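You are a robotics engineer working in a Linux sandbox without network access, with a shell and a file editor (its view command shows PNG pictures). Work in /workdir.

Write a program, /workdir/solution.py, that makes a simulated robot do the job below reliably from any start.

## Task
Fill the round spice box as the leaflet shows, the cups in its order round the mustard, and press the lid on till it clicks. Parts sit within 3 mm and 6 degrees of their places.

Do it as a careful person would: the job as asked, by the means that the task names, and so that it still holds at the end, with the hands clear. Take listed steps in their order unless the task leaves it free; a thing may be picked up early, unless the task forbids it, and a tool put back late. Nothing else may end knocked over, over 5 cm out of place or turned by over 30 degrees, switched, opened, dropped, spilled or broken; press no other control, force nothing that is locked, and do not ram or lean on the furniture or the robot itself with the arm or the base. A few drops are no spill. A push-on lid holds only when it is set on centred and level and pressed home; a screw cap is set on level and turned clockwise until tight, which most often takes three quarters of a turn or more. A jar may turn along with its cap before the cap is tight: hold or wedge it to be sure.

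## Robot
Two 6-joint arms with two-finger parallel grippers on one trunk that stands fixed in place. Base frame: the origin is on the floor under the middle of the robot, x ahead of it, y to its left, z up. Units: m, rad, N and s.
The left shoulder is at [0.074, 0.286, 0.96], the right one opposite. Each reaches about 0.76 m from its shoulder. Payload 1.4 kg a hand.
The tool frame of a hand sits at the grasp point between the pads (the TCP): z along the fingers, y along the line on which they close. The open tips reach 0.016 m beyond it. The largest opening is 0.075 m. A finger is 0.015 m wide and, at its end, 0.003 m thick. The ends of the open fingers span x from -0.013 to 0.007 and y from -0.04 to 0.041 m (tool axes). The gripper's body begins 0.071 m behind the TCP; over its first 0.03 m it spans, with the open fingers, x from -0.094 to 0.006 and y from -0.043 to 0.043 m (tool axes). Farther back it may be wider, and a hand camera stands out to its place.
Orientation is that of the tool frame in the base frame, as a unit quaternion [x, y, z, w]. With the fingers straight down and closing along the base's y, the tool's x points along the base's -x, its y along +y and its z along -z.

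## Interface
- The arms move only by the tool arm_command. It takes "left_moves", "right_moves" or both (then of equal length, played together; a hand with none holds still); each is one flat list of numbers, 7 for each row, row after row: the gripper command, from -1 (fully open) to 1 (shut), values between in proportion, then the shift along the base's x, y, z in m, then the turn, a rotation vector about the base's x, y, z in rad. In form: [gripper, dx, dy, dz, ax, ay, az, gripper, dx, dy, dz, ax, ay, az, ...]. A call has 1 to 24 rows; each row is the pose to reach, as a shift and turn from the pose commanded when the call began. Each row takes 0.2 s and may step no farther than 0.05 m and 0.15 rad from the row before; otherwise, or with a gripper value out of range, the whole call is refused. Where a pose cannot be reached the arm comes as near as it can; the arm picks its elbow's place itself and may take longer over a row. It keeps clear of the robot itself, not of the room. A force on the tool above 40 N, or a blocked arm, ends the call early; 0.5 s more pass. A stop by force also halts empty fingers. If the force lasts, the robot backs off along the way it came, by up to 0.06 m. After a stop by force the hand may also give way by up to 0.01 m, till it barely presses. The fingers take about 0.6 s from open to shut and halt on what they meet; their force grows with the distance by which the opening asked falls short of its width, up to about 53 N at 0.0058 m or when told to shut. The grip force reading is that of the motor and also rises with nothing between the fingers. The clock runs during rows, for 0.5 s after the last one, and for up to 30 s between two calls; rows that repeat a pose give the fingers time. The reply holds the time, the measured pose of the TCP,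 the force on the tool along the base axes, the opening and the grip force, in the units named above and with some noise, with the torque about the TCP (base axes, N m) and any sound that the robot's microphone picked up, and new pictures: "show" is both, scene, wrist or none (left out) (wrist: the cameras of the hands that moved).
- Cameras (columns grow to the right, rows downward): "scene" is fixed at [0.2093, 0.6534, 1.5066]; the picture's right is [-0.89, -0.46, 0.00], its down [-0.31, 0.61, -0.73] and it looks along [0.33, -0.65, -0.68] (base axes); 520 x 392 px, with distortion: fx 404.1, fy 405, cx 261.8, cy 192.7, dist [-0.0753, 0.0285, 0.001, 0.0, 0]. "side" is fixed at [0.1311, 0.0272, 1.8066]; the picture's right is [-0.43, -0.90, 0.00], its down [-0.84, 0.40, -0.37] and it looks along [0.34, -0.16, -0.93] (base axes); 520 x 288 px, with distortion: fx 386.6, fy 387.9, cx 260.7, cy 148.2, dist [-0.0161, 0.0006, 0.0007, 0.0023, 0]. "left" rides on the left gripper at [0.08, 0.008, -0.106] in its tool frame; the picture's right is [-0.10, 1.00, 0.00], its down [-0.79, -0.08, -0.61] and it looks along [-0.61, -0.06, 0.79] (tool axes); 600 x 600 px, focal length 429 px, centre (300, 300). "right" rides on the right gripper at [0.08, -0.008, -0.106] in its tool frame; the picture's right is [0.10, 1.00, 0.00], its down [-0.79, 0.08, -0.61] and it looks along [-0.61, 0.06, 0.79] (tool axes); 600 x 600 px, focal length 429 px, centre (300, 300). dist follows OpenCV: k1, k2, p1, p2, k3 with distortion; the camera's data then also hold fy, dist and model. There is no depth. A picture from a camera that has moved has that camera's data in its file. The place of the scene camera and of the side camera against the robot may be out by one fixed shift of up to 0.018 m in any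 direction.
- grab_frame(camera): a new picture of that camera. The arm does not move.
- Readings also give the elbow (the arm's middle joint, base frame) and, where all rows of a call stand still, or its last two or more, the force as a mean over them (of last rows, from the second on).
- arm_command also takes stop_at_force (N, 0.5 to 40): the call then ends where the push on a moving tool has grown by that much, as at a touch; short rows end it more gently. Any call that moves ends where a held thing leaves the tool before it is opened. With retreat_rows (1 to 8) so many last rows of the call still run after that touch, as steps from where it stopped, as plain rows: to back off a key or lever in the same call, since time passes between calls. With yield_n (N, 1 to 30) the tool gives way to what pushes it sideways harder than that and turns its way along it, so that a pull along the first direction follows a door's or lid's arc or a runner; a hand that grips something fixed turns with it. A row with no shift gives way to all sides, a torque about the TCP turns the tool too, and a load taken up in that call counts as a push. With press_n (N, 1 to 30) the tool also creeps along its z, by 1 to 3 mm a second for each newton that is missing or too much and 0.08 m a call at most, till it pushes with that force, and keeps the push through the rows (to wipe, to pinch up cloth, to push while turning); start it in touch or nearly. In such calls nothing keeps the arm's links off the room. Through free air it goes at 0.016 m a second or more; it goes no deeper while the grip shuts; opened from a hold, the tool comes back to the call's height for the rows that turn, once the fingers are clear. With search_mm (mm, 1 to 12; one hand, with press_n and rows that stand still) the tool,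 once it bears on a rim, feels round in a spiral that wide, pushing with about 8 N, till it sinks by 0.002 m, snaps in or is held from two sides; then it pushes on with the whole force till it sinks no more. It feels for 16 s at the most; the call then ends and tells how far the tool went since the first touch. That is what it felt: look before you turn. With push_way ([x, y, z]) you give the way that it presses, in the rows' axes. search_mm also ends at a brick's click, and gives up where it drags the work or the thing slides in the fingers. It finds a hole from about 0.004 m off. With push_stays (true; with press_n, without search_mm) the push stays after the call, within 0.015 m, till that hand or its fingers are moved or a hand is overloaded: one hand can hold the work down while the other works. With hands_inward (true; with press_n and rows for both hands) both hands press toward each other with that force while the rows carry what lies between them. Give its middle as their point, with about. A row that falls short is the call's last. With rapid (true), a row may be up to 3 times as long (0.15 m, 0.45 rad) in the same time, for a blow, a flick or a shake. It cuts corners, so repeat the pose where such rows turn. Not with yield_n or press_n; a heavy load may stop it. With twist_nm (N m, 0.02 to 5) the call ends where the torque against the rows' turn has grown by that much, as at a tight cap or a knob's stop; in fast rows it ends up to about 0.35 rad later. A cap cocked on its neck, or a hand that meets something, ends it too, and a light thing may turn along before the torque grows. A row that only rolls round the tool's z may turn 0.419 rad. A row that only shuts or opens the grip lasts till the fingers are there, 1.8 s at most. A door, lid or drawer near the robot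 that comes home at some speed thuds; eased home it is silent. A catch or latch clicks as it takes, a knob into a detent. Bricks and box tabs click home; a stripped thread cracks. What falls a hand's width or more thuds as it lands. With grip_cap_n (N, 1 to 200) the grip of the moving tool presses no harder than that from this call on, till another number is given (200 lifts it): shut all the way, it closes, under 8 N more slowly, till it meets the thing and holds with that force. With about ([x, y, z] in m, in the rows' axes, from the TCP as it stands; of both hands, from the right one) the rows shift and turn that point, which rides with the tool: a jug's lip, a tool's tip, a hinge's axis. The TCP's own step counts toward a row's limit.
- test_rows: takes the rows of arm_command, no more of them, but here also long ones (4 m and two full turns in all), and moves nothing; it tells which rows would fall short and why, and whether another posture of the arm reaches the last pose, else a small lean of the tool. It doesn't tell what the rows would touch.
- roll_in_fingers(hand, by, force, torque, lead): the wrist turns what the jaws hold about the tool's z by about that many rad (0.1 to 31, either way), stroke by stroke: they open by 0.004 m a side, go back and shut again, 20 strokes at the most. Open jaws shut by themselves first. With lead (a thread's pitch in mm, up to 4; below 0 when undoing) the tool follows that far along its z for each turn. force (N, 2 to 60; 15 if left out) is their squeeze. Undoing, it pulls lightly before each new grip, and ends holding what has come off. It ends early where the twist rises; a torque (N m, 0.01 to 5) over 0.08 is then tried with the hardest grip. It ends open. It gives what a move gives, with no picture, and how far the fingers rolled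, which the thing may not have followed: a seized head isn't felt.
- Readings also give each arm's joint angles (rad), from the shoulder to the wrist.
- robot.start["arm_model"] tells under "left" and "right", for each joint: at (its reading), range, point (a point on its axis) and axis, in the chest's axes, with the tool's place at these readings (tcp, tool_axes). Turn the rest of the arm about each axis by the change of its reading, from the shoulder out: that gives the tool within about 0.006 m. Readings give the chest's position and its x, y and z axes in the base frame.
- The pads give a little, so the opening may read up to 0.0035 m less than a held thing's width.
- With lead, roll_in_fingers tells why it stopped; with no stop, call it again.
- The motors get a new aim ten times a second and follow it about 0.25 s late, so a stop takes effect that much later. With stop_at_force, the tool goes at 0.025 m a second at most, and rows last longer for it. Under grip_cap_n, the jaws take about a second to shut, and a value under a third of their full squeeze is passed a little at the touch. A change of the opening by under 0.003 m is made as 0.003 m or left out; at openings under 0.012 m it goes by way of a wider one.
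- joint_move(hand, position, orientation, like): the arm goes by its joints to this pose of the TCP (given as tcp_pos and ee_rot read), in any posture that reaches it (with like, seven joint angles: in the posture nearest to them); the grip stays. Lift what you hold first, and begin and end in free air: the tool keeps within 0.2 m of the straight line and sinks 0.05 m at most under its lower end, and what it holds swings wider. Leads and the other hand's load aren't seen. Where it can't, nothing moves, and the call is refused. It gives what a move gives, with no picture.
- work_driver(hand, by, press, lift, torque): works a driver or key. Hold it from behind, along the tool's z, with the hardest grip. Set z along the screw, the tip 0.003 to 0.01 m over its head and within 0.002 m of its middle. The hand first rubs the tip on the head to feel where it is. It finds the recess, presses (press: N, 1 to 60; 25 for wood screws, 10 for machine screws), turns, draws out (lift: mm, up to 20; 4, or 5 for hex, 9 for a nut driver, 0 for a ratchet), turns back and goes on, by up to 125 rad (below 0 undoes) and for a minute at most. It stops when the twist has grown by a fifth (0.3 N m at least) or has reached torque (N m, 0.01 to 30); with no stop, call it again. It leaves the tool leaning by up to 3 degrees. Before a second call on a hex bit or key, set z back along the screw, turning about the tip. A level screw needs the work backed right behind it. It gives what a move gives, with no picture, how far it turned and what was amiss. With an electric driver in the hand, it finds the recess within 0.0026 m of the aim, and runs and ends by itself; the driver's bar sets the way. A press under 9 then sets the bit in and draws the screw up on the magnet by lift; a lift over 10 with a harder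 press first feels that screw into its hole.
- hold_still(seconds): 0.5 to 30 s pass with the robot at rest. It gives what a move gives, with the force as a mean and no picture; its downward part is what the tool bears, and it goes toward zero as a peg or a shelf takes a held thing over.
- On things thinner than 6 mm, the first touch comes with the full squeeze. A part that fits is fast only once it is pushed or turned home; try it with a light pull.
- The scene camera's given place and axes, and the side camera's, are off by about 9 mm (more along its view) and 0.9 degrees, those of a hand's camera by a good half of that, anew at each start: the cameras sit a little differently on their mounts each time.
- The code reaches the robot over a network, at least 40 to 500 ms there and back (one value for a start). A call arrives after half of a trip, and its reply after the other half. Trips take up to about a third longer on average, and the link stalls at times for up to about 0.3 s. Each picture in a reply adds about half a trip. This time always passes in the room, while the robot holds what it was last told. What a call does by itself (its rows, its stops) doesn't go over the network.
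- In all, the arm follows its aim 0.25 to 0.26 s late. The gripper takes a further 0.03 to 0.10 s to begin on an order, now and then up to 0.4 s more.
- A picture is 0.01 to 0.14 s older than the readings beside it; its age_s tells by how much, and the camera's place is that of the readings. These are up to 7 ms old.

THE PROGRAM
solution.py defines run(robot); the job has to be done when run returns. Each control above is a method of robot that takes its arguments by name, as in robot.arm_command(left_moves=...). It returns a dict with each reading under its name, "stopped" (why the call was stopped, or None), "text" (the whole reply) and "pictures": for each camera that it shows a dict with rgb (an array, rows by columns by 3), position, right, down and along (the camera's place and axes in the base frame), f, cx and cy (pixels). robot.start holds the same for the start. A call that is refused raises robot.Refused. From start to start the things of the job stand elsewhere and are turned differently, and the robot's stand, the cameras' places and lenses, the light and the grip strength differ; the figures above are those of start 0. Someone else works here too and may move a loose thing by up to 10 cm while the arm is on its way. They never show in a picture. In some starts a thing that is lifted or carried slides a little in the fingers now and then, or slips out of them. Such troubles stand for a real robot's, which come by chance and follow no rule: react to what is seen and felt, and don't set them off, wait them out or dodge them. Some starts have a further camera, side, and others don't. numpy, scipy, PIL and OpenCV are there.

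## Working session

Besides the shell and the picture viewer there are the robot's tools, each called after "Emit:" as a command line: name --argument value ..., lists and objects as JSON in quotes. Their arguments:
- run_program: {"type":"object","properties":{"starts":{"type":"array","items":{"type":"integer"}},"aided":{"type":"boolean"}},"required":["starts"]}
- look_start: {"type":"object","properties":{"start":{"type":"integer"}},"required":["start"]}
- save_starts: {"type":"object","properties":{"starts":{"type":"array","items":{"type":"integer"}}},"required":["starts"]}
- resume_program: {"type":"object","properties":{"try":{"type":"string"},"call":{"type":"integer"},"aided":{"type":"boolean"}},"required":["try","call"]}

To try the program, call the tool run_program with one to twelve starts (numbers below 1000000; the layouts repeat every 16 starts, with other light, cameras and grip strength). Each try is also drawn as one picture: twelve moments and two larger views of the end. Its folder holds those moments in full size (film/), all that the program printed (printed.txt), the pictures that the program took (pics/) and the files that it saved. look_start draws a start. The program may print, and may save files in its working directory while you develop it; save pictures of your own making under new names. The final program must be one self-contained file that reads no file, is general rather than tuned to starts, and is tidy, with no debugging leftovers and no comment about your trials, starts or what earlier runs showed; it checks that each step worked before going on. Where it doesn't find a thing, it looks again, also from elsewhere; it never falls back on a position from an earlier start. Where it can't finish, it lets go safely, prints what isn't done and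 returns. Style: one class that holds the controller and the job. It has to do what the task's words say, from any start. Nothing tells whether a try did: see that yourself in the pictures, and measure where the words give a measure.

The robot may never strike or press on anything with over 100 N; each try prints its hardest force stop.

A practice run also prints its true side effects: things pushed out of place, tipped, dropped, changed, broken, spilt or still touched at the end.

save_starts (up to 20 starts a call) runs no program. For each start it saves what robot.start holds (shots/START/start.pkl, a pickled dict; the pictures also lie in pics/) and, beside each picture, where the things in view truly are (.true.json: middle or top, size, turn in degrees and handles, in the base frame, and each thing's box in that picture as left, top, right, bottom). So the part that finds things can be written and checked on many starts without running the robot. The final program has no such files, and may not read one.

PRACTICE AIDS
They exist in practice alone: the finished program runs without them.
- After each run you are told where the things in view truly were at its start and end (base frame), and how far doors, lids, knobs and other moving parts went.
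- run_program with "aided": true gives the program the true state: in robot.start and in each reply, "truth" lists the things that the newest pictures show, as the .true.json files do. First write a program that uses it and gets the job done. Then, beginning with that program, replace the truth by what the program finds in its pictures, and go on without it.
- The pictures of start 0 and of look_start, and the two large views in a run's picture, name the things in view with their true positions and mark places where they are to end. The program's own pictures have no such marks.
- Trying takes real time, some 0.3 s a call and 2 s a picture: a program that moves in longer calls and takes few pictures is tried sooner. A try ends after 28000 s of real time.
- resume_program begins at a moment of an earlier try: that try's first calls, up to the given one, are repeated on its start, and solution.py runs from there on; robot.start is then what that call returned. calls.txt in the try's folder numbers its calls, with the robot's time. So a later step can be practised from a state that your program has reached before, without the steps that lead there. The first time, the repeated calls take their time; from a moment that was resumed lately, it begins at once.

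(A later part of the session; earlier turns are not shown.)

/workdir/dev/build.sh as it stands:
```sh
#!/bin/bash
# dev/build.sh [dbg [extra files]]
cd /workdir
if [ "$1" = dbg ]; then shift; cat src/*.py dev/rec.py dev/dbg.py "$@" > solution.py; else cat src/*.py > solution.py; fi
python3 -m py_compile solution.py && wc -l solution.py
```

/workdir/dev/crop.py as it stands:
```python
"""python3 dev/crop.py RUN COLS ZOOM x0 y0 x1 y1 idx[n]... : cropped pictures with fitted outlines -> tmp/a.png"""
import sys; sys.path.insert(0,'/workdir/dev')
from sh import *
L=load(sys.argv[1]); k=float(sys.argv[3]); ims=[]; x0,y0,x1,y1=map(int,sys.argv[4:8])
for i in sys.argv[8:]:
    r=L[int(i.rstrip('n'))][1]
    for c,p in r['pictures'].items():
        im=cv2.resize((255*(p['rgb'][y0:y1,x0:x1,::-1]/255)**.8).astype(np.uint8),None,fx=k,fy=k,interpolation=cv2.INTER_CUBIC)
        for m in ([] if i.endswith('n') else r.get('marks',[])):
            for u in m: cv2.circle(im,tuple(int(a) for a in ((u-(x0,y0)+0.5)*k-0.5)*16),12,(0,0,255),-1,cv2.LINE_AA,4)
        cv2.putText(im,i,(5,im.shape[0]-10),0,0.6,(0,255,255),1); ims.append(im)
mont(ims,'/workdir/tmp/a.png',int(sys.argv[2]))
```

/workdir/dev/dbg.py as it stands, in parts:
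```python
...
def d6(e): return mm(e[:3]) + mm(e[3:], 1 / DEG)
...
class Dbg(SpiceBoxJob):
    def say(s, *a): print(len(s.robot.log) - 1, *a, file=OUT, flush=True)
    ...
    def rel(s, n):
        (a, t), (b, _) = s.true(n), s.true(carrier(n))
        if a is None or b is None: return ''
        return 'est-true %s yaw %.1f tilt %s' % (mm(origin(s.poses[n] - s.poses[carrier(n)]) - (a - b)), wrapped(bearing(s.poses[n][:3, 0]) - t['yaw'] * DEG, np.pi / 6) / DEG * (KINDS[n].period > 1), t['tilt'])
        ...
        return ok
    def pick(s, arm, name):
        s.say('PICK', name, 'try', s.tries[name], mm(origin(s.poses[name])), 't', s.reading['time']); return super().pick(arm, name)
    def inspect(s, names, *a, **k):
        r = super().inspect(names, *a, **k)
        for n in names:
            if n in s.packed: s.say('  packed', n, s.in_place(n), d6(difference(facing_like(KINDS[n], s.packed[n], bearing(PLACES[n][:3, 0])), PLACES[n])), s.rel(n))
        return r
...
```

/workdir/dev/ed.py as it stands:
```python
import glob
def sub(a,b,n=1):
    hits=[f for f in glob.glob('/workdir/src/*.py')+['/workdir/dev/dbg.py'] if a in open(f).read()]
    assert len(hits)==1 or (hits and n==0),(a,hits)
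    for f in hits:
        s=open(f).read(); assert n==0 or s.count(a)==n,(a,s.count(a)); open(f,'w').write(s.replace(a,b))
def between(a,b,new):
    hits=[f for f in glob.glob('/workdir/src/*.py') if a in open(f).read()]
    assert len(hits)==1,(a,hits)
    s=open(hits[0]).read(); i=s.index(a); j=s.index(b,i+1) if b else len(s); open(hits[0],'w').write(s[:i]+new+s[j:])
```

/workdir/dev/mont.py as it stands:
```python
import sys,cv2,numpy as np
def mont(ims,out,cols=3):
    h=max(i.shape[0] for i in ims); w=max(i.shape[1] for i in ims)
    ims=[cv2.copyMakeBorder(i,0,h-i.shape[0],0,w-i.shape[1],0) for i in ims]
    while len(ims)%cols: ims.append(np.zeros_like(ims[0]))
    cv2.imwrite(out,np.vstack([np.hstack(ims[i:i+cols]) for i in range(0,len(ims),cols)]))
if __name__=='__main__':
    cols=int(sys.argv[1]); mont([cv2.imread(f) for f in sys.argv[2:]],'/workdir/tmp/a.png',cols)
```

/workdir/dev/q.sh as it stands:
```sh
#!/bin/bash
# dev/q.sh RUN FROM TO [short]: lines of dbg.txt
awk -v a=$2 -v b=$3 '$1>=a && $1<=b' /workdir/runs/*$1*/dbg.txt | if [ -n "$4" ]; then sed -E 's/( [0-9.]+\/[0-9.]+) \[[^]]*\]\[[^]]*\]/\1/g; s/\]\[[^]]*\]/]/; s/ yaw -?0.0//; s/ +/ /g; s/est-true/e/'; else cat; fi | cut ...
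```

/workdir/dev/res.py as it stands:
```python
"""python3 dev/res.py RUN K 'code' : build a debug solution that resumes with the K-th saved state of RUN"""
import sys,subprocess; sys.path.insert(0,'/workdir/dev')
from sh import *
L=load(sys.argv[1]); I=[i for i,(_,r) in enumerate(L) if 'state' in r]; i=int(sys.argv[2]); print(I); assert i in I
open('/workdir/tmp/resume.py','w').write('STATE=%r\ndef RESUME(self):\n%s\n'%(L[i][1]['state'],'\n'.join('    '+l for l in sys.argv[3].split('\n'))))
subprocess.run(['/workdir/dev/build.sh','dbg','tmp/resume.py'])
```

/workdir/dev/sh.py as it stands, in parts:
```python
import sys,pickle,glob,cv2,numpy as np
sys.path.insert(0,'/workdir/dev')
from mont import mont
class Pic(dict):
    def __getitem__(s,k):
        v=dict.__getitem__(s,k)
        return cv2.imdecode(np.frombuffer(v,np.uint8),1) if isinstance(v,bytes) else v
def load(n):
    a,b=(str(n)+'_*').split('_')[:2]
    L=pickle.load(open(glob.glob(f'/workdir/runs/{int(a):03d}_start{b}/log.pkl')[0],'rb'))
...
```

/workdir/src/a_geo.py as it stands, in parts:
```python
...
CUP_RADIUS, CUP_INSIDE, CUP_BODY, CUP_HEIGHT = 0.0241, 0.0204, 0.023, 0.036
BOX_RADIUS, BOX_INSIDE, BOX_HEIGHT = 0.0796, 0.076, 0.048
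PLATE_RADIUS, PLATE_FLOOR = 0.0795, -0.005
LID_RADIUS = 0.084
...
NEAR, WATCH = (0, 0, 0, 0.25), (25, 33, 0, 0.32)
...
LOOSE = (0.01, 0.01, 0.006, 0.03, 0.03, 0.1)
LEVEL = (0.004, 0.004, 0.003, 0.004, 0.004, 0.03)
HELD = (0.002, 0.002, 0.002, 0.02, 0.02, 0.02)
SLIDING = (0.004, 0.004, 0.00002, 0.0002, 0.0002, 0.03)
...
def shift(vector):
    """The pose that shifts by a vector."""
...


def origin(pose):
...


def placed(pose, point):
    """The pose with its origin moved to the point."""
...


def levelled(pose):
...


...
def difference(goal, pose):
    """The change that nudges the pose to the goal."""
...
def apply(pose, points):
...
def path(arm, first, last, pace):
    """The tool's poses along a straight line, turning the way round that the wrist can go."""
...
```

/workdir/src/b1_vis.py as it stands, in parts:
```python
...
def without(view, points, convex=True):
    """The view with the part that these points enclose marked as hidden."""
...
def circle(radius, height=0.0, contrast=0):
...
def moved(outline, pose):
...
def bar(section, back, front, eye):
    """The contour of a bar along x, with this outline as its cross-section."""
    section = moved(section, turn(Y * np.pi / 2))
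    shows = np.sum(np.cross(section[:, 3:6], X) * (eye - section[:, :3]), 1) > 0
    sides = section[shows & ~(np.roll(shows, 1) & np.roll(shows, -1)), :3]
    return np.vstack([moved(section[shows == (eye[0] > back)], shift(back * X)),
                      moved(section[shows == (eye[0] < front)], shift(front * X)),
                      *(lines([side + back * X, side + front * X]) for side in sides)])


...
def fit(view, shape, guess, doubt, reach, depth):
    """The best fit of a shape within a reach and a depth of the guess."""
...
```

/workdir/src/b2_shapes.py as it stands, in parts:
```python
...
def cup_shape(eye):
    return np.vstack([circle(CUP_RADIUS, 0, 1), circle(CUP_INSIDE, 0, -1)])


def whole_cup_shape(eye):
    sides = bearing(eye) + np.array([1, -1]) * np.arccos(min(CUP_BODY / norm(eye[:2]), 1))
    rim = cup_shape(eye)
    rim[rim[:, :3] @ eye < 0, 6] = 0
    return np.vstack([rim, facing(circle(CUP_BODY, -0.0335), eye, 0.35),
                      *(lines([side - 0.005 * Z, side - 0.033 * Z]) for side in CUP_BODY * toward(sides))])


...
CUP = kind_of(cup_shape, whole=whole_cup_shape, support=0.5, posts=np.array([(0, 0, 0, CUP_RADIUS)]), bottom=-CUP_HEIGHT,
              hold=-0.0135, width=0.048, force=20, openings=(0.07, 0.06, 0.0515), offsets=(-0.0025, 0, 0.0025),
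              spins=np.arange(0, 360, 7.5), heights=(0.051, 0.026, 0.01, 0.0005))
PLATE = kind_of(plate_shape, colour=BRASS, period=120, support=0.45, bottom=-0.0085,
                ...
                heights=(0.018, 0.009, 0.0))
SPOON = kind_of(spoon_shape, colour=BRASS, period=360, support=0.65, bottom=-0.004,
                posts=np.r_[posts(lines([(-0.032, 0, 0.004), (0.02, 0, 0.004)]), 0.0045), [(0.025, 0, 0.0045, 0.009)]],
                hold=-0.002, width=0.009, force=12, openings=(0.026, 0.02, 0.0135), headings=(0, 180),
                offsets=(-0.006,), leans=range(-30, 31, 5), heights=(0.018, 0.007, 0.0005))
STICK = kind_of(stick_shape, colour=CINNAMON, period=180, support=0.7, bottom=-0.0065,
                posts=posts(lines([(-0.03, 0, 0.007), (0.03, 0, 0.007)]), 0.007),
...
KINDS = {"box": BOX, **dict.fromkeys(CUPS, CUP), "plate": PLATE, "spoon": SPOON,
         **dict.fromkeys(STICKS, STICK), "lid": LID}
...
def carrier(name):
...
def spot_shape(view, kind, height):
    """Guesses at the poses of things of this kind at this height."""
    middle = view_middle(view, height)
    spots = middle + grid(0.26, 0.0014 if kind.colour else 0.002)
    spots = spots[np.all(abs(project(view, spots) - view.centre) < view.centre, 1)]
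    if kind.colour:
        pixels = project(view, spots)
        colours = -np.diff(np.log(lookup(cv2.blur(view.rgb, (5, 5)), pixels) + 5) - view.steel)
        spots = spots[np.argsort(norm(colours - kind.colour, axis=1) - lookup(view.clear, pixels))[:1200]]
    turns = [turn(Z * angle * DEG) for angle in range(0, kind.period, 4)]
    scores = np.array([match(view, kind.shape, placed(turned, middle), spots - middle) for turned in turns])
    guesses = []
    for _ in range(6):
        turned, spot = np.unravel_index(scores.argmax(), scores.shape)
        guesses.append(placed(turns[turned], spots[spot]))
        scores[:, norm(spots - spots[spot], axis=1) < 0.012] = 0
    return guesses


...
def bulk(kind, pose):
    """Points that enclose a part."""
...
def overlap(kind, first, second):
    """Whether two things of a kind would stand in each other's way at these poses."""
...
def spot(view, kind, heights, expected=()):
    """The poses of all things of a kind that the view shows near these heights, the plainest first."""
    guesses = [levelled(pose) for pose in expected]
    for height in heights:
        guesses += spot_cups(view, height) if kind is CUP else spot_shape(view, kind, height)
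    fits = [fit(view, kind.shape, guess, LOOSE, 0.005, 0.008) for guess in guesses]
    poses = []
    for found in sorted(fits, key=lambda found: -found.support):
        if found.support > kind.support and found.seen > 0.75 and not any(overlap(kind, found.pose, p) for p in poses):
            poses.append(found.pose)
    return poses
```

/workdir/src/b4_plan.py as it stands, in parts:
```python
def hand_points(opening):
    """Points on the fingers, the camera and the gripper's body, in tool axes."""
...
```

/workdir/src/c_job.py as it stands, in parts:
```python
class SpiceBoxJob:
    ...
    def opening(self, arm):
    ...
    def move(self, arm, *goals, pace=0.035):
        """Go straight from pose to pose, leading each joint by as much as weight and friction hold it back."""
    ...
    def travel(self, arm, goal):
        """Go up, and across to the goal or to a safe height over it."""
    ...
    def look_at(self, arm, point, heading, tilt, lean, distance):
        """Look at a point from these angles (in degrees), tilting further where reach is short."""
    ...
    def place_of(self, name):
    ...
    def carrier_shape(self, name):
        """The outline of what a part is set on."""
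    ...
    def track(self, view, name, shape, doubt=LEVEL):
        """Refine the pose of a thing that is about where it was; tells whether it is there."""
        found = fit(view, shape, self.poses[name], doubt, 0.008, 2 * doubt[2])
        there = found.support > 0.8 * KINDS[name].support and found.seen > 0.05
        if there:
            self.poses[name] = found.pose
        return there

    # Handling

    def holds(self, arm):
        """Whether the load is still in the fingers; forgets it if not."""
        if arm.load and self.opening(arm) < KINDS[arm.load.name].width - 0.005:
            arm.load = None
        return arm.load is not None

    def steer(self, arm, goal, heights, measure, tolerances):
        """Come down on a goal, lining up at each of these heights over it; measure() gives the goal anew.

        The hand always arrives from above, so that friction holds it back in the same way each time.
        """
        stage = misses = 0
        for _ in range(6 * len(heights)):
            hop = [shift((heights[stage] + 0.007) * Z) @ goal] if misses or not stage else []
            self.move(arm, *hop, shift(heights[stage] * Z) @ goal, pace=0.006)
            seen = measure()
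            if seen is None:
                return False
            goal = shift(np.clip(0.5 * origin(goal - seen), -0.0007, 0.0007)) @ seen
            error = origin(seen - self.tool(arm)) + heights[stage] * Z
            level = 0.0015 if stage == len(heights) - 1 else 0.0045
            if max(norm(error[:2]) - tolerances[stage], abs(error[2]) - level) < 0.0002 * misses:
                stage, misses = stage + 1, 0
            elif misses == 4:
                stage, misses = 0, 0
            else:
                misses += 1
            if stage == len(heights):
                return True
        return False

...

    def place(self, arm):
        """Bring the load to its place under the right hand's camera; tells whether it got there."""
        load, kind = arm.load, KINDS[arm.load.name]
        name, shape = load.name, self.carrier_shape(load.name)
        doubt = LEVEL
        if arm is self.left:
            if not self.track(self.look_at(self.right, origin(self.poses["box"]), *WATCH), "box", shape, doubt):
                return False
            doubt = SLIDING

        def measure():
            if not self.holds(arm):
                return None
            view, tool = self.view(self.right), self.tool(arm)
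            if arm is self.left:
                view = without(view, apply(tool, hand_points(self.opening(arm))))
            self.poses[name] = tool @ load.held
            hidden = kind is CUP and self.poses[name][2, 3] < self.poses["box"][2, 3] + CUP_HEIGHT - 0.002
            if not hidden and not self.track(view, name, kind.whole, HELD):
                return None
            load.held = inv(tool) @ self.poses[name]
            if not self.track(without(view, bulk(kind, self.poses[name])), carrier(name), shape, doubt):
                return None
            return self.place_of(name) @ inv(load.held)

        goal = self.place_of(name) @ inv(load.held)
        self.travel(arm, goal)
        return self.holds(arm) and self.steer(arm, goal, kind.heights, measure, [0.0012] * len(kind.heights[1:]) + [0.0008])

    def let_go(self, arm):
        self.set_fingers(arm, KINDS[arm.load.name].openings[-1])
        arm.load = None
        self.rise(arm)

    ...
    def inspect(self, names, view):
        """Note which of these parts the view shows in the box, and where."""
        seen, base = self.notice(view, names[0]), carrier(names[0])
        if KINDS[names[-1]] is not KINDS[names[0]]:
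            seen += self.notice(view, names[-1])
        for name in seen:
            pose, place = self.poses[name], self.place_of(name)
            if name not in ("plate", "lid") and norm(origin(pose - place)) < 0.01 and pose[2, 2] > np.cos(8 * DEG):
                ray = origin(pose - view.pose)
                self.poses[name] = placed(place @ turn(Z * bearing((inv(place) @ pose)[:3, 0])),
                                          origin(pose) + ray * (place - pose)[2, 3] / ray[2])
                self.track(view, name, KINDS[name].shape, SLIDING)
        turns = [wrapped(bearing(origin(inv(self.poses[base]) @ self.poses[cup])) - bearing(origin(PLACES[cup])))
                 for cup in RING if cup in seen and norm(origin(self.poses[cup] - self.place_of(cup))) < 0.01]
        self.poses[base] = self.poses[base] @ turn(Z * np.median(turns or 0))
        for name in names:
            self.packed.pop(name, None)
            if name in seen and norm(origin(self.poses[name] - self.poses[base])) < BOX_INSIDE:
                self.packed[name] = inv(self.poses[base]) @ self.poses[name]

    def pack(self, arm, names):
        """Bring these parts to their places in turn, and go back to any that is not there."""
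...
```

View /workdir/tmp/a.png

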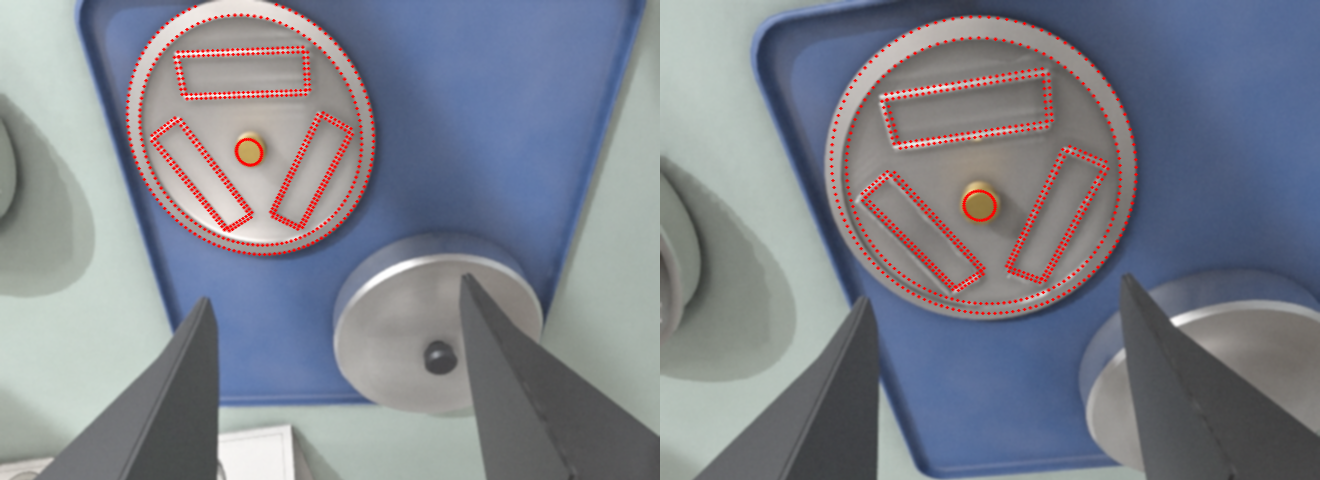

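```bash
cd /workdir && cat > tmp/e.py <<'E'
import sys; sys.path.insert(0,'dev')
from ed import *
sub('fit(view, kind.shape, guess, LOOSE, 0.005, 0.008)','fit(view, kind.shape, guess, LOOSE, 0.005 if kind is CUP else 0.011, 0.008)')
E
python3 tmp/e.py; sed -n '649,653p' runs/018*/calls.txt | cut -c1-100; python3 dev/res.py 18 651 'self.pack(self.left,("plate",)); self.pack(self.right,tuple(SLOTS)); self.pack(self.left,("lid",))'
```

```text
649 991.2 s grab_frame
650 994.4 s arm_command
651 994.7 s grab_frame
652 996.9 s arm_command
653 999.1 s arm_command
1167 solution.py
[58, 651]
```

Emit:
resume_program --try "018_start2" --call 651 --aided true

```text
start 2: the program crashed; ended at 995 s after 1 calls; force stops 0; side effects: none; picture: runs/019_start2/film.png
truly, at the start (base frame, m): round spice box middle [0.55, 0.004, 0.764], turned -74.0 degrees; mustard cup middle [0.495, -0.28, 0.762], turned -90.0 degrees; turmeric cup middle [0.41, -0.18, 0.762], turned -90.0 degrees; chilli powder cup middle [0.495, -0.18, 0.762], turned -90.0 degrees; urad dal cup middle [0.58, -0.18, 0.762], turned -90.0 degrees; cumin cup middle [0.41, -0.38, 0.762], turned -90.0 degrees; fennel cup middle [0.495, -0.38, 0.762], turned -90.0 degrees; chana dal cup middle [0.41, -0.28, 0.762], turned -90.0 degrees; inner plate middle [0.436, 0.258, 0.755], turned -93.0 degrees; cinnamon stick middle [0.565, -0.255, 0.751], turned -90.0 degrees; cinnamon stick middle [0.565, -0.345, 0.751], turned -90.0 degrees; little spice spoon middle [0.625, -0.355, 0.754], turned -90.0 degrees; spice box lid middle [0.595, 0.383, 0.773], turned -93.0 degrees; blue tray middle [0.519, 0.322, 0.747], turned -93.0 degrees; dishcloth middle [0.556, -0.597, 0.759], its own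 corners [[0.514, -0.574, 0.741], [0.511, -0.653, 0.747], [0.653, -0.644, 0.742], [0.7, -0.522, 0.741]], 27% lying open; navy tray middle [0.52, -0.28, 0.747], turned -90.0 degrees
truly, at the end (base frame, m): round spice box middle [0.41, 0.015, 0.764], turned -76.0 degrees; mustard cup middle [0.411, 0.015, 0.762], turned -57.0 degrees; turmeric cup middle [0.443, 0.055, 0.762], turned -76.0 degrees; chilli powder cup middle [0.392, 0.063, 0.762], turned -9.0 degrees; urad dal cup middle [0.361, 0.025, 0.762], turned -125.0 degrees; cumin cup middle [0.377, -0.023, 0.762], turned -23.0 degrees; fennel cup middle [0.427, -0.031, 0.762], turned 12.0 degrees; chana dal cup middle [0.461, 0.007, 0.762], turned 63.0 degrees; inner plate middle [0.436, 0.258, 0.755], turned -93.0 degrees; cinnamon stick middle [0.565, -0.255, 0.751], turned -90.0 degrees; cinnamon stick middle [0.565, -0.345, 0.751], turned -90.0 degrees; little spice spoon middle [0.625, -0.355, 0.754], turned -90.0 degrees; spice box lid middle [0.595, 0.383, 0.773], turned -93.0 degrees; blue tray middle [0.519, 0.322, 0.747], turned -93.0 degrees; navy tray middle [0.52, -0.28, 0.747], turned -90.0 degrees; dishcloth middle [0.556, -0.597, 0.759], its own corners [[0.514, -0.574, 0.741], [0.511, -0.653, 0.747], [0.653, -0.644, 0.742], [0.7, -0.522, 0.741]], 27% lying open
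Traceback (most recent call last):
  File "solution.py", line 1161, in run
    j.run()
    ~~~~~^^
  File "solution.py", line 1065, in run
    self.fill()
    ~~~~~~~~~^^
  File "solution.py", line 1160, in <lambda>
    vars(j).update(pickle.loads(STATE)); j.fill = lambda: RESUME(j)
                                                          ~~~~~~^^^
  File "solution.py", line 1167, in RESUME
    self.pack(self.left,("plate",)); self.pack(self.right,tuple(SLOTS)); self.pack(self.left,("lid",))
    ~~~~~~~~~^^^^^^^^^^^^^^^^^^^^^^
  File "solution.py", line 1154, in pack
    s.robot.log[-1][1]['state'] = pickle.dumps({k: v for k, v in vars(s).items() if k not in ('robot', 'reading')})
                                  ~~~~~~~~~~~~^^^^^^^^^^^^^^^^^^^^^^^^^^^^^^^^^^^^^^^^^^^^^^^^^^^^^^^^^^^^^^^^^^^^^
AttributeError: Can't get local object 'run.<locals>.<lambda>'
```

```bash
cd /workdir && python3 - <<'E'
import sys; sys.path.insert(0,'dev')
from ed import *
sub("""        s.robot.log[-1][1]['state'] = pickle.dumps({k: v for k, v in vars(s).items() if k not in ('robot', 'reading')})
        return super().pack(arm, names)
""","""        s.keep(); return super().pack(arm, names)
    def keep(s): s.robot.log[-1][1]['state'] = pickle.dumps({k: v for k, v in vars(s).items() if k not in ('robot', 'reading', 'fill')})
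""")
sub("        r = super().inspect(names, *a, **k)\n","        r = super().inspect(names, *a, **k); s.keep()\n")
E
python3 dev/res.py 18 651 'self.pack(self.left,("plate",)); self.pack(self.right,tuple(SLOTS)); self.pack(self.left,("lid",))'
```

```text
1167 solution.py
[58, 651]
```

Emit:
resume_program --try "018_start2" --call 651 --aided true

```text
start 2: the program ran to its end; ended at 1533 s after 266 calls; force stops 0; side effects: none; picture: runs/020_start2/film.png
truly, at the start (base frame, m): round spice box middle [0.55, 0.004, 0.764], turned -74.0 degrees; mustard cup middle [0.495, -0.28, 0.762], turned -90.0 degrees; turmeric cup middle [0.41, -0.18, 0.762], turned -90.0 degrees; chilli powder cup middle [0.495, -0.18, 0.762], turned -90.0 degrees; urad dal cup middle [0.58, -0.18, 0.762], turned -90.0 degrees; cumin cup middle [0.41, -0.38, 0.762], turned -90.0 degrees; fennel cup middle [0.495, -0.38, 0.762], turned -90.0 degrees; chana dal cup middle [0.41, -0.28, 0.762], turned -90.0 degrees; inner plate middle [0.436, 0.258, 0.755], turned -93.0 degrees; cinnamon stick middle [0.565, -0.255, 0.751], turned -90.0 degrees; cinnamon stick middle [0.565, -0.345, 0.751], turned -90.0 degrees; little spice spoon middle [0.625, -0.355, 0.754], turned -90.0 degrees; spice box lid middle [0.595, 0.383, 0.773], turned -93.0 degrees; blue tray middle [0.519, 0.322, 0.747], turned -93.0 degrees; dishcloth middle [0.556, -0.597, 0.759], its own corners [[0.514, -0.574, 0.741], [0.511, -0.653, 0.747], [0.653, -0.644, 0.742], [0.7, -0.522, 0.741]], 27% lying open; navy tray middle [0.52, -0.28, 0.747], turned -90.0 degrees
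truly, at the end (base frame, m): round spice box middle [0.41, 0.015, 0.764], turned -76.0 degrees; mustard cup middle [0.411, 0.016, 0.762], turned -58.0 degrees; turmeric cup middle [0.444, 0.055, 0.762], turned -76.0 degrees; chilli powder cup middle [0.393, 0.064, 0.762], turned -9.0 degrees; urad dal cup middle [0.361, 0.025, 0.762], turned -125.0 degrees; cumin cup middle [0.378, -0.022, 0.762], turned -23.0 degrees; fennel cup middle [0.427, -0.031, 0.762], turned 12.0 degrees; chana dal cup middle [0.461, 0.007, 0.762], turned 63.0 degrees; inner plate middle [0.408, 0.013, 0.796], turned -40.0 degrees; cinnamon stick middle [0.565, -0.255, 0.751], turned -90.0 degrees; cinnamon stick middle [0.565, -0.345, 0.751], turned -90.0 degrees; little spice spoon middle [0.38, -0.017, 0.795], turned -41.0 degrees; spice box lid middle [0.595, 0.383, 0.773], turned -93.0 degrees; blue tray middle [0.519, 0.322, 0.747], turned -93.0 degrees; navy tray middle [0.52, -0.28, 0.747], turned -90.0 degrees; dishcloth middle [0.556, -0.597, 0.759], its own corners [[0.514, -0.574, 0.741], [0.511, -0.653, 0.747], [0.653, -0.644, 0.742], [0.7, -0.522, 0.741]], 27% lying open
Stopped: the spoon will not go into its place. Not done: spoon, first stick, second stick, lid
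```

```bash
cd /workdir && dev/q.sh 020_ 0 50 ; dev/q.sh 020_ 51 125 s; head -2 runs/020*/calls.txt; wc -l runs/020*/calls.txt
```

```text
0 PACK ('plate',)
3 notice plate 1 True 0.74 0.74 0.73 0.73 0.35 0.34
5 notice plate 1 True 0.79 0.78 0.78 0.41 0.36 0.34 0.31
5 PICK plate try 1 [436.1 253.9 755.1] t 1007.4
8   at [0.9 -2.1 41.8][0.2 -0.5 -0.6]  plate 0.74/0.85 [0.0 2.1 -1.1][-0.4 0.5 0.6]  Fz -0
10   at [-0.2 -1.8 20.0][0.3 -0.1 -0.1]  plate 0.71/0.83 [0.1 0.5 -0.3][-0.3 0.2 -0.0]  Fz 0
12   at [-0.3 -0.4 0.6][0.4 -0.2 0.0]  plate 0.72/0.80 [0.0 -0.0 0.0][-0.1 0.1 -0.1]  Fz 1
14 fingers 0 0.0187 30.8
20   at [-0.8 0.6 18.0][1.1 0.8 0.1]  plate 0.69/0.66 [0.1 1.3 -0.0][1.0 0.8 0.4] box 0.84/0.20 [0.2 0.1 -0.0][0.0 -0.0 0.1] est-true [-0.0 -0.1 1.5] yaw -0.1 tilt 1 Fz -0
22   at [-1.6 1.3 5.7][0.5 0.4 -0.0]  plate 0.66/0.65 [-0.9 -0.6 -0.9][0.1 0.2 -0.4] box 0.85/0.11 [0.1 0.0 -0.0][0.0 -0.0 -0.2] est-true [0.3 0.4 1.2] yaw -0.4 tilt 1 Fz -0
24   at [0.1 -0.0 8.4][0.2 -0.1 0.4]  plate 0.69/0.65 [-0.2 0.0 1.1][-0.0 -0.2 0.1] box 0.86/0.11 [-0.4 0.5 -0.0][0.0 -0.0 -0.2] est-true [0.2 -0.0 0.9] yaw -0.2 tilt 0 Fz -2
26   at [-0.6 -0.3 1.2][-0.1 -0.0 0.1]  plate 0.68/0.64 [0.4 0.0 0.2][0.1 -0.1 -0.1] box 0.88/0.11 [0.1 0.1 -0.0][0.0 -0.0 -0.2] est-true [-0.5 0.6 1.7] yaw -0.7 tilt 0 Fz -0
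28 fingers 0.034 0.0338 0.0
31 notice plate 1 True 0.70 0.70 0.70 0.70 0.49 0.39 0.39
31   packed plate True [0.6 -0.2 0.7][0.0 0.7 0.5] est-true [-0.6 0.6 1.2] yaw -0.5 tilt 0
31 PACK ('spoon', 'first stick', 'second stick')
33 notice spoon 1 True 0.86 0.61 0.60 0.60 0.55 0.42
35 notice spoon 1 True 0.93 0.93 0.53 0.45 0.38 0.36 0.33
35 PICK spoon try 1 [630.9 -359.3 753.8] t 1077.9
38   at [-0.3 -1.0 40.4][0.0 0.2 -0.6]  spoon 0.94/0.71 [-1.1 0.3 -0.4][0.0 0.0 0.4]  Fz -1
40   at [0.2 -1.1 20.5][-0.1 0.0 -0.2]  spoon 0.91/0.71 [-0.1 1.8 0.0][0.0 0.0 0.2]  Fz -0
42   at [1.3 -1.3 2.7][-0.1 0.0 -0.3]  spoon 0.82/0.74 [0.0 0.3 -0.1][0.0 0.0 0.1]  Fz 0
44   at [0.0 -2.8 -4.2][-0.0 0.1 0.1]  spoon 0.88/0.76 [-1.1 2.5 1.6][-0.0 0.0 -0.1]  Fz 1
46   at [1.1 -0.9 0.4][-0.1 -0.1 0.2]  spoon 0.82/0.74 [0.2 -0.5 0.1][0.0 0.0 -0.3]  Fz 0
48 fingers 0 0.008 35.7
52 at [0.3 -0.4 20.9] spoon 0.88/0.38 plate 0.70/0.69 e [0.9 -1.5 -2.7] yaw -1.0 tilt 2 Fz -0
54 at [0.9 -0.5 8.3] spoon 0.85/0.37 plate 0.69/0.63 e [1.4 -0.9 -3.1] yaw -0.9 tilt 2 Fz 1
56 at [1.7 -0.7 -1.6] spoon 0.80/0.37 plate 0.66/0.59 e [2.1 -1.3 -3.0] yaw -0.3 tilt 1 Fz -1
58 at [1.0 -0.9 1.1] spoon 0.83/0.37 plate 0.70/0.59 e [1.4 -1.6 -3.2] tilt 1 Fz 0
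60 at [0.2 -0.1 1.2] spoon 0.85/0.37 plate 0.66/0.59 e [1.7 -1.8 -3.0] yaw -0.3 tilt 1 Fz 1
62 fingers 0.0135 0.013 0.0
65 notice plate 1 True 0.78 0.78 0.78 0.37 0.37 0.35 0.33
65 notice spoon 1 True 0.97 0.97 0.71 0.71 0.66 0.65 0.61
65 notice second stick 1 False 0.85 0.85 0.77 0.75 0.56 0.47
65 packed spoon False [-0.4 -2.3 -0.0] e [0.1 0.1 -0.6] yaw -0.7 tilt 0
65 packed first stick False [45.7 -48.1 -46.0] e [-180.1 258.9 -5.7] yaw -12.2 tilt 0
67 notice spoon 1 True 0.95 0.95 0.92 0.74 0.69 0.68 0.60
67 PICK spoon try 2 [386.6 -16.3 790.2] t 1149.1
70 at [2.5 1.0 41.5] spoon 0.92/1.00 Fz -0
72 at [-0.2 -0.2 16.4] spoon 0.78/1.00 Fz 1
74 at [3.0 -0.9 0.2] spoon 0.65/1.00 Fz 0
76 at [0.4 0.5 0.5] spoon 0.66/1.00 Fz 0
78 fingers 0 0.0083 10.6
82 at [-0.0 0.4 17.5] spoon 0.81/0.44 plate 0.71/0.68 e [0.2 -0.7 -1.0] yaw -0.9 tilt 1 Fz 1
84 at [3.9 -3.1 4.9] spoon 0.82/0.43 plate 0.68/0.64 e [3.7 -3.2 -2.9] tilt 2 Fz 0
86 at [0.3 -0.4 7.1] spoon 0.84/0.43 plate 0.69/0.65 e [3.7 -3.0 -3.2] tilt 3 Fz -0
88 at [0.7 -0.5 1.7] spoon 0.83/0.43 plate 0.66/0.62 e [3.9 -3.9 -3.6] yaw -0.1 tilt 2 Fz 1
90 at [1.7 -1.7 -0.2] spoon 0.87/0.43 plate 0.67/0.61 e [5.7 -4.1 -4.6] yaw -0.2 tilt 0 Fz 0
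92 at [1.7 -2.3 -1.2] spoon 0.87/0.44 plate 0.68/0.61 e [5.8 -4.6 -5.7] yaw -0.1 tilt 0 Fz 2
94 at [-0.2 -1.3 -0.6] spoon 0.87/0.44 plate 0.69/0.61 e [6.0 -4.7 -6.0] tilt 1 Fz 1
96 fingers 0.0135 0.0132 0.1
99 notice plate 1 True 0.78 0.78 0.78 0.50 0.35 0.35 0.35
99 notice spoon 1 True 0.94 0.94 0.76 0.65 0.61 0.60 0.52
99 notice second stick 1 False 0.83 0.60 0.51 0.51 0.46 0.41 0.40
99 packed spoon False [0.5 -7.5 -0.1] e [0.5 0.8 -3.7] yaw -1.4 tilt 4
99 packed first stick False [45.0 -53.6 -63.8] e [-183.8 263.5 -23.4] yaw -12.7 tilt 0
101 notice spoon 1 True 0.96 0.95 0.76 0.63 0.60 0.59 0.51
101 PICK spoon try 3 [379.9 -12.4 792.4] t 1220.1
104 at [0.2 4.8 44.9] spoon 0.82/0.97 Fz 1
106 at [-1.7 3.3 42.9] spoon 0.83/1.00 Fz -0
108 at [-0.7 1.9 19.2] spoon 0.87/1.00 Fz 1
110 at [-0.2 -0.1 17.7] spoon 0.84/1.00 Fz 0
112 at [0.6 0.1 3.4] spoon 0.82/1.00 Fz 2
114 at [-0.1 -0.5 3.2] spoon 0.85/1.00 Fz 3
116 at [-0.4 -0.7 3.3] spoon 0.79/1.00 Fz 4
118 at [-0.4 -0.6 3.3] spoon 0.79/1.00 Fz 4
120 at [-0.4 -0.6 3.3] spoon 0.79/1.00 Fz 4
122 at [0.3 -0.5 34.4] spoon 0.84/1.00 Fz 0
124 at [-0.1 -0.6 35.6] spoon 0.85/1.00 Fz 1
1 2.2 s arm_command
2 4.8 s arm_command
917 runs/020_start2/calls.txt
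```

```bash
cd /workdir && python3 dev/crop.py 20 2 1.6 100 100 500 400 46 52 65 76 82 94
```

```text
(no output)
```

View /workdir/tmp/a.png

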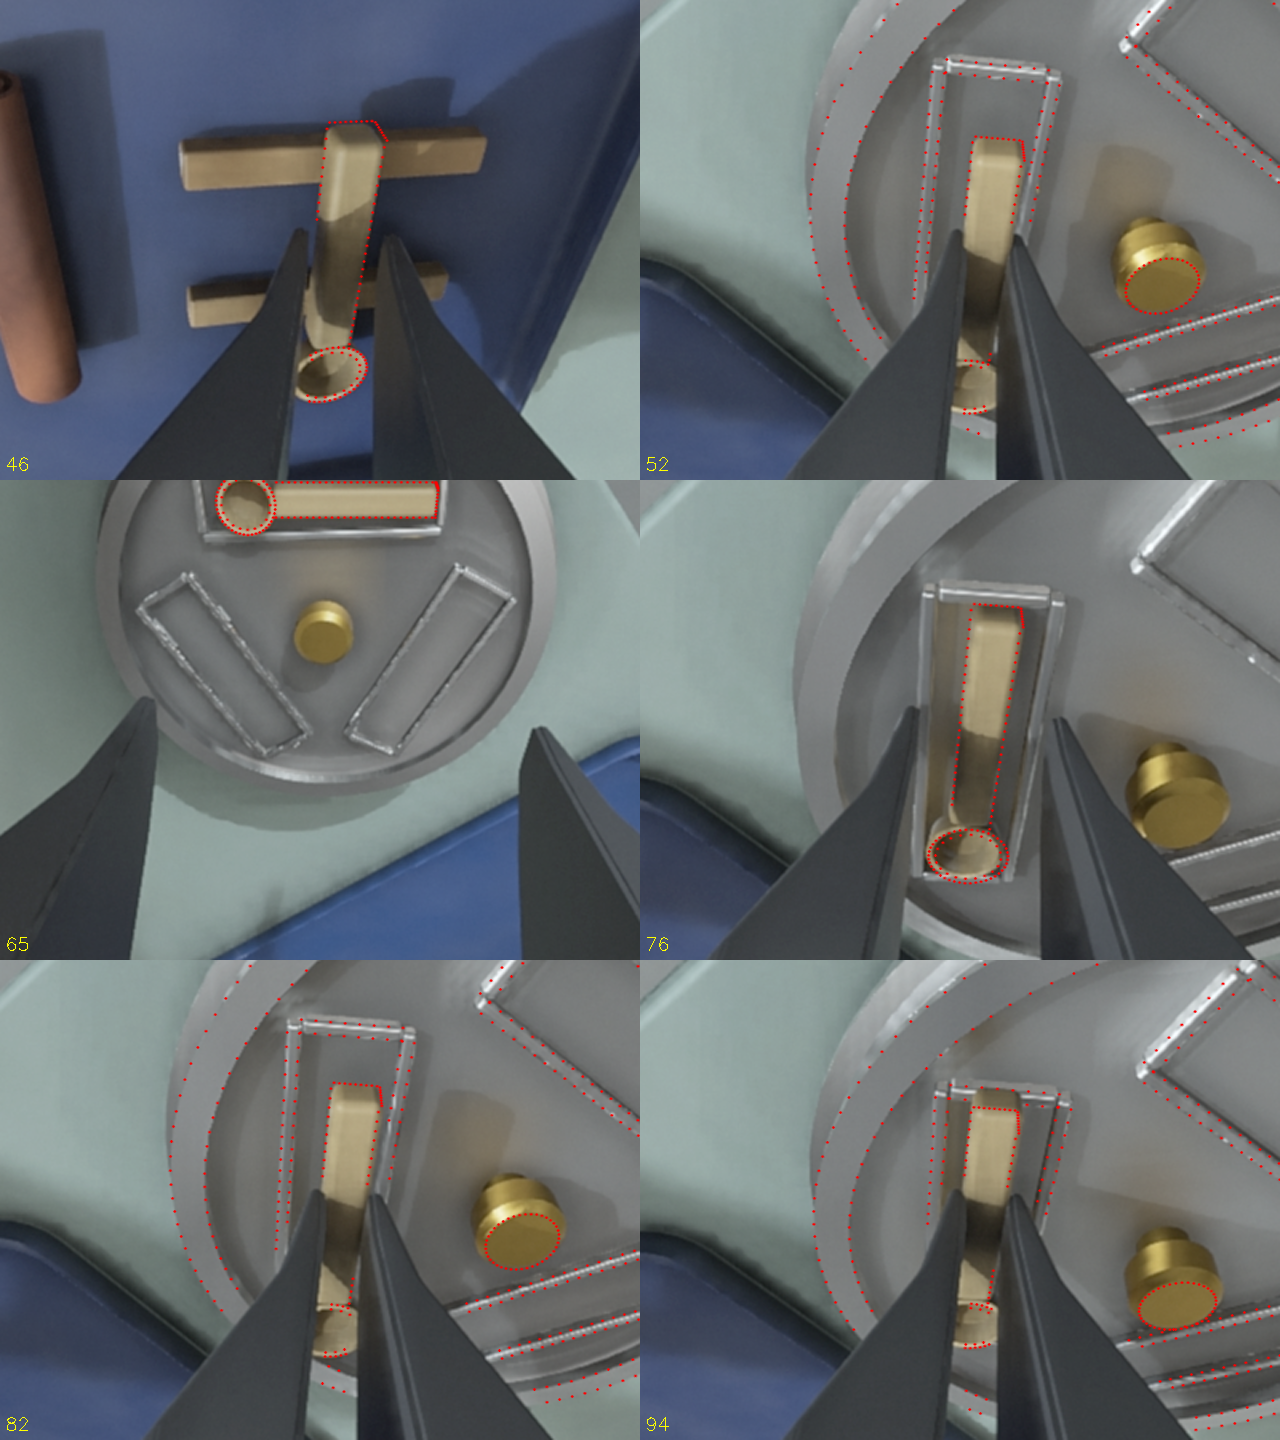

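```bash
cd /workdir && python3 dev/crop.py 20 1 2.6 180 0 600 420 52
```

```text
(no output)
```

View /workdir/tmp/a.png

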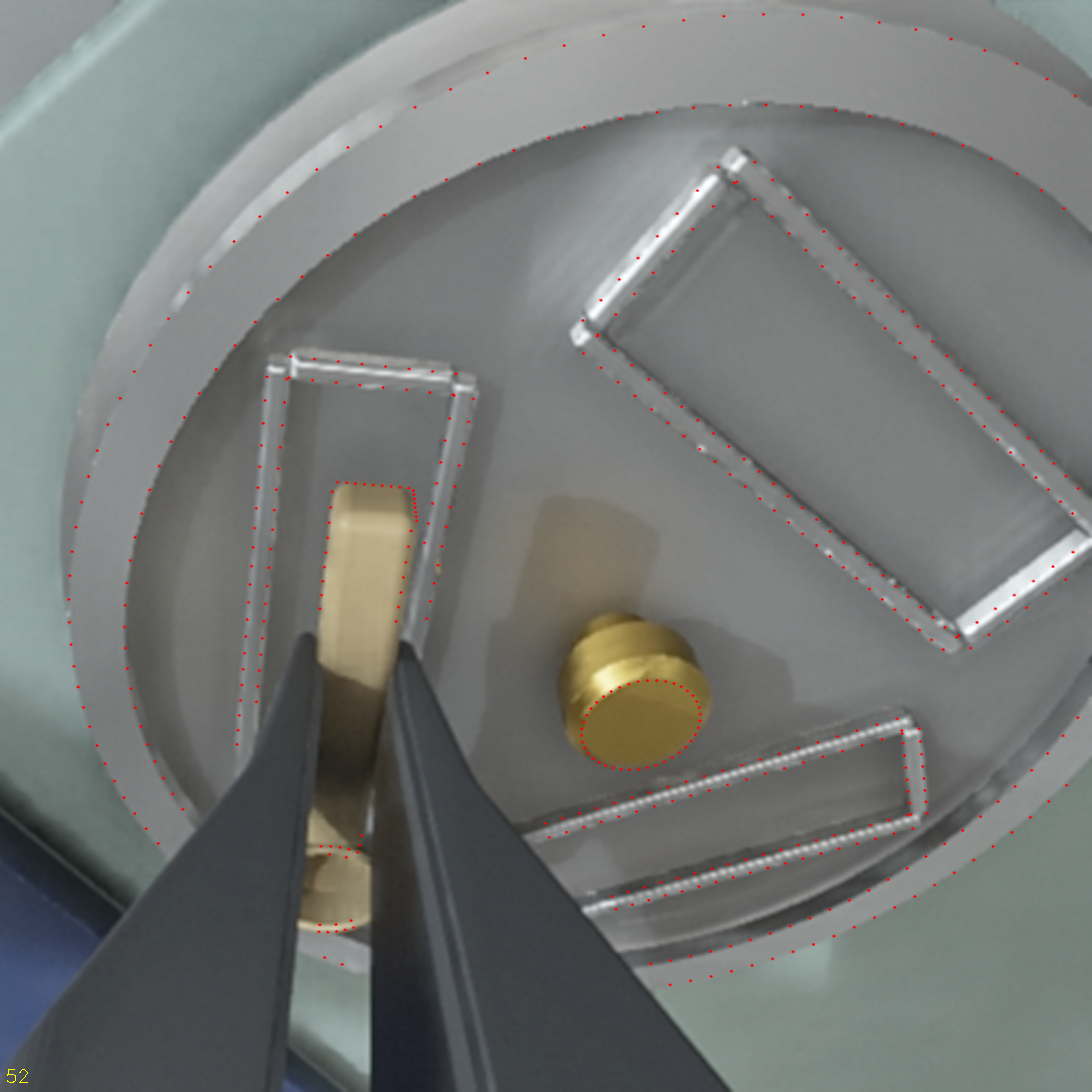

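```bash
cd /workdir && cat > tmp/e.py <<'E'
import sys; sys.path.insert(0,'dev')
from ed import *
sub('''    return np.vstack([moved(section[shows == (eye[0] > back)], shift(back * X)),
                      moved(section[shows == (eye[0] < front)], shift(front * X)),''','''    return np.vstack([moved(section[shows | (eye[0] < back)], shift(back * X)),
                      moved(section[shows | (eye[0] > front)], shift(front * X)),''')
sub('''    rim = cup_shape(eye)
    rim[rim[:, :3] @ eye < 0, 6] = 0
    return np.vstack([rim, facing''','''    return np.vstack([cup_shape(eye), facing''')
sub('''    return np.vstack([circle(CUP_RADIUS, 0, 1), circle(CUP_INSIDE, 0, -1)])
''','''    """A cup's rim: bright on the near side, while the far side may mirror something dark."""
    rim = np.vstack([circle(CUP_RADIUS, 0, 1), circle(CUP_INSIDE, 0, -1)])
    rim[rim[:, :3] @ eye < 0, 6] = 0
    return rim
''')
sub('0.0795, -0.005','0.0795, -0.0047')
sub('period=360, support=0.65','period=360, support=0.75')
sub('period=180, support=0.7,','period=180, support=0.72,')
sub('openings=(0.026, 0.02, 0.0135)','openings=(0.021, 0.0135)')
sub('''        if found.support > kind.support and found.seen > 0.75 and not any(overlap(kind, found.pose, p) for p in poses):
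''','''        plain = found.support > kind.support and found.seen > 0.75
        resting = kind is CUP or min(abs(found.pose[2, 3] - heights)) < 0.016
        if plain and resting and not any(overlap(kind, found.pose, pose) for pose in poses):
''')
sub('''            level = 0.0015 if stage == len(heights) - 1 else 0.0045
            if max(norm(error[:2]) - tolerances[stage], abs(error[2]) - level) < 0.0002 * misses:
''','''            level = 0.0015 if stage == len(heights) - 1 else 0.0045
            if norm(error[:2]) < tolerances[stage] + 0.0002 * misses and abs(error[2]) < level + 0.0005 * misses:
''')
between('    def place(self','    def let_go(','''    def sight(self, arm, resting=False):
        """Look at the load and its place with the right hand's camera; gives the pose that joins them."""
        if not self.holds(arm):
            return None
        name, kind = arm.load.name, KINDS[arm.load.name]
        view, tool = self.view(self.right), self.tool(arm)
        self.poses[name] = tool @ arm.load.held
        if arm is self.left:
            view = without(view, apply(tool, hand_points(self.opening(arm))))
        plain = arm is self.left or (self.poses[name] - self.place_of(name))[2, 3] > kind.heights[0] - 0.007
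        if plain and not self.track(view, name, kind.whole, HELD):
            return None
        if not self.track(without(view, bulk(kind, self.poses[name])), carrier(name), self.carrier_shape(name),
                          SLIDING if arm is self.left else LEVEL):
            return None
        if resting:
            self.settle(view, name)
        arm.load.held = inv(tool) @ self.poses[name]
        return self.place_of(name) @ inv(arm.load.held)

    def place(self, arm):
        """Bring the load to its place; tells whether it got there."""
        name, heights = arm.load.name, KINDS[arm.load.name].heights
        if arm is self.left:
            view = self.look_at(self.right, origin(self.poses["box"]), *WATCH)
            if not self.track(view, "box", self.carrier_shape(name)):
                return False
        goal = self.place_of(name) @ inv(arm.load.held)
        self.travel(arm, goal)
        if not self.holds(arm) or not self.steer(arm, goal, heights, lambda: self.sight(arm), [0.0012] * len(heights)):
            return False
        if arm is self.left:
            return True
        # A hand's camera judges the distance of its own load poorly; a touch on the floor tells it.
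        sag = arm.sag
        self.move(arm, shift(-0.006 * Z) @ self.place_of(name) @ inv(arm.load.held), pace=0.004)
        goal, arm.sag = self.sight(arm, resting=True), sag
        return goal is not None and self.steer(arm, goal, [0], lambda: self.sight(arm), [0.0007])

''')
sub('heights=(0.051, 0.026, 0.01, 0.0005)','heights=(0.051, 0.026, 0.008)')
sub('heights=(0.018, 0.007, 0.0005)','heights=(0.02, 0.008)',2)
sub('''    # Handling
''','''    def settle(self, view, name):
        """Refine the pose of a part that rests near its place, where its height is known."""
        pose, place = self.poses[name], self.place_of(name)
        ray = origin(pose - view.pose)
        self.poses[name] = placed(place @ levelled(inv(place) @ pose), origin(pose) + ray * (place - pose)[2, 3] / ray[2])
        self.track(view, name, KINDS[name].shape, SLIDING)

    # Handling
''')
between('''                ray = origin(pose - view.pose)
                self.poses[name] = placed(place @ turn''','        turns = [','                self.settle(view, name)\n')
sub('''    def pick(s, arm, name):''','''    def sight(s, arm, resting=False):
        if not resting: return super().sight(arm)
        s.line = ''; h = s.tool(arm) @ arm.load.held; g = super().sight(arm, True)
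        if g is not None: s.say('  TOUCH', d6(difference(s.tool(arm), g)), 'held', d6(difference(s.tool(arm) @ arm.load.held, h)), s.line, s.rel(arm.load.name), 'Fz %.0f' % s.reading[arm.hand + '_contact_force'][2])
        return g
    def pick(s, arm, name):''')
E
python3 tmp/e.py; python3 dev/res.py 20 31 'self.pack(self.right,tuple(SLOTS)); self.pack(self.left,("lid",))'; sed -n '681,684p' runs/020*/calls.txt; python3 -c "
import sys; sys.path.insert(0,'dev')
from sh import *
L=load(20); print([(i,L[i][1]['call'][0],L[i][1].get('time')) for i in (29,30,31,32)])"
```

```text
1189 solution.py
[0, 31, 65, 99, 142, 194, 240, 263]
681 1052.6 s arm_command
682 1055.4 s arm_command
683 1055.7 s grab_frame
684 1072.7 s arm_command
[(29, 'arm_command', 1052.6), (30, 'arm_command', 1055.4), (31, 'grab_frame', None), (32, 'arm_command', 1072.7)]
```

Emit:
resume_program --try "020_start2" --call 683 --aided true

```text
start 2: the program ran to its end; ended at 1626 s after 281 calls; force stops 0; side effects: none; picture: runs/021_start2/film.png
truly, at the start (base frame, m): round spice box middle [0.55, 0.004, 0.764], turned -74.0 degrees; mustard cup middle [0.495, -0.28, 0.762], turned -90.0 degrees; turmeric cup middle [0.41, -0.18, 0.762], turned -90.0 degrees; chilli powder cup middle [0.495, -0.18, 0.762], turned -90.0 degrees; urad dal cup middle [0.58, -0.18, 0.762], turned -90.0 degrees; cumin cup middle [0.41, -0.38, 0.762], turned -90.0 degrees; fennel cup middle [0.495, -0.38, 0.762], turned -90.0 degrees; chana dal cup middle [0.41, -0.28, 0.762], turned -90.0 degrees; inner plate middle [0.436, 0.258, 0.755], turned -93.0 degrees; cinnamon stick middle [0.565, -0.255, 0.751], turned -90.0 degrees; cinnamon stick middle [0.565, -0.345, 0.751],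 turned -90.0 degrees; little spice spoon middle [0.625, -0.355, 0.754], turned -90.0 degrees; spice box lid middle [0.595, 0.383, 0.773], turned -93.0 degrees; blue tray middle [0.519, 0.322, 0.747], turned -93.0 degrees; dishcloth middle [0.556, -0.597, 0.759], its own corners [[0.514, -0.574, 0.741], [0.511, -0.653, 0.747], [0.653, -0.644, 0.742], [0.7, -0.522, 0.741]], 27% lying open; navy tray middle [0.52, -0.28, 0.747], turned -90.0 degrees
truly, at the end (base frame, m): round spice box middle [0.417, 0.02, 0.764], turned -76.0 degrees; mustard cup middle [0.418, 0.021, 0.762], turned -58.0 degrees; turmeric cup middle [0.45, 0.06, 0.762], turned -76.0 degrees; chilli powder cup middle [0.399, 0.069, 0.762], turned -9.0 degrees; urad dal cup middle [0.368, 0.031, 0.762], turned -126.0 degrees; cumin cup middle [0.384, -0.017, 0.762], turned -24.0 degrees; fennel cup middle [0.433, -0.025, 0.762], turned 12.0 degrees; chana dal cup middle [0.468, 0.012, 0.762], turned 63.0 degrees; inner plate middle [0.418, 0.021, 0.792], turned -41.0 degrees; cinnamon stick middle [0.565, -0.255, 0.751], turned -90.0 degrees; cinnamon stick middle [0.565, -0.345, 0.751], turned -90.0 degrees; little spice spoon middle [0.388, -0.013, 0.789], turned -39.0 degrees; spice box lid middle [0.595, 0.383, 0.773], turned -93.0 degrees; blue tray middle [0.519, 0.322, 0.747], turned -93.0 degrees; navy tray middle [0.52, -0.28, 0.747], turned -90.0 degrees; dishcloth middle [0.556, -0.597, 0.759], its own corners [[0.514, -0.574, 0.741], [0.511, -0.653, 0.747], [0.653, -0.644, 0.742], [0.7, -0.522, 0.741]], 27% lying open
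Stopped: the spoon will not go into its place. Not done: spoon, first stick, second stick, lid
```

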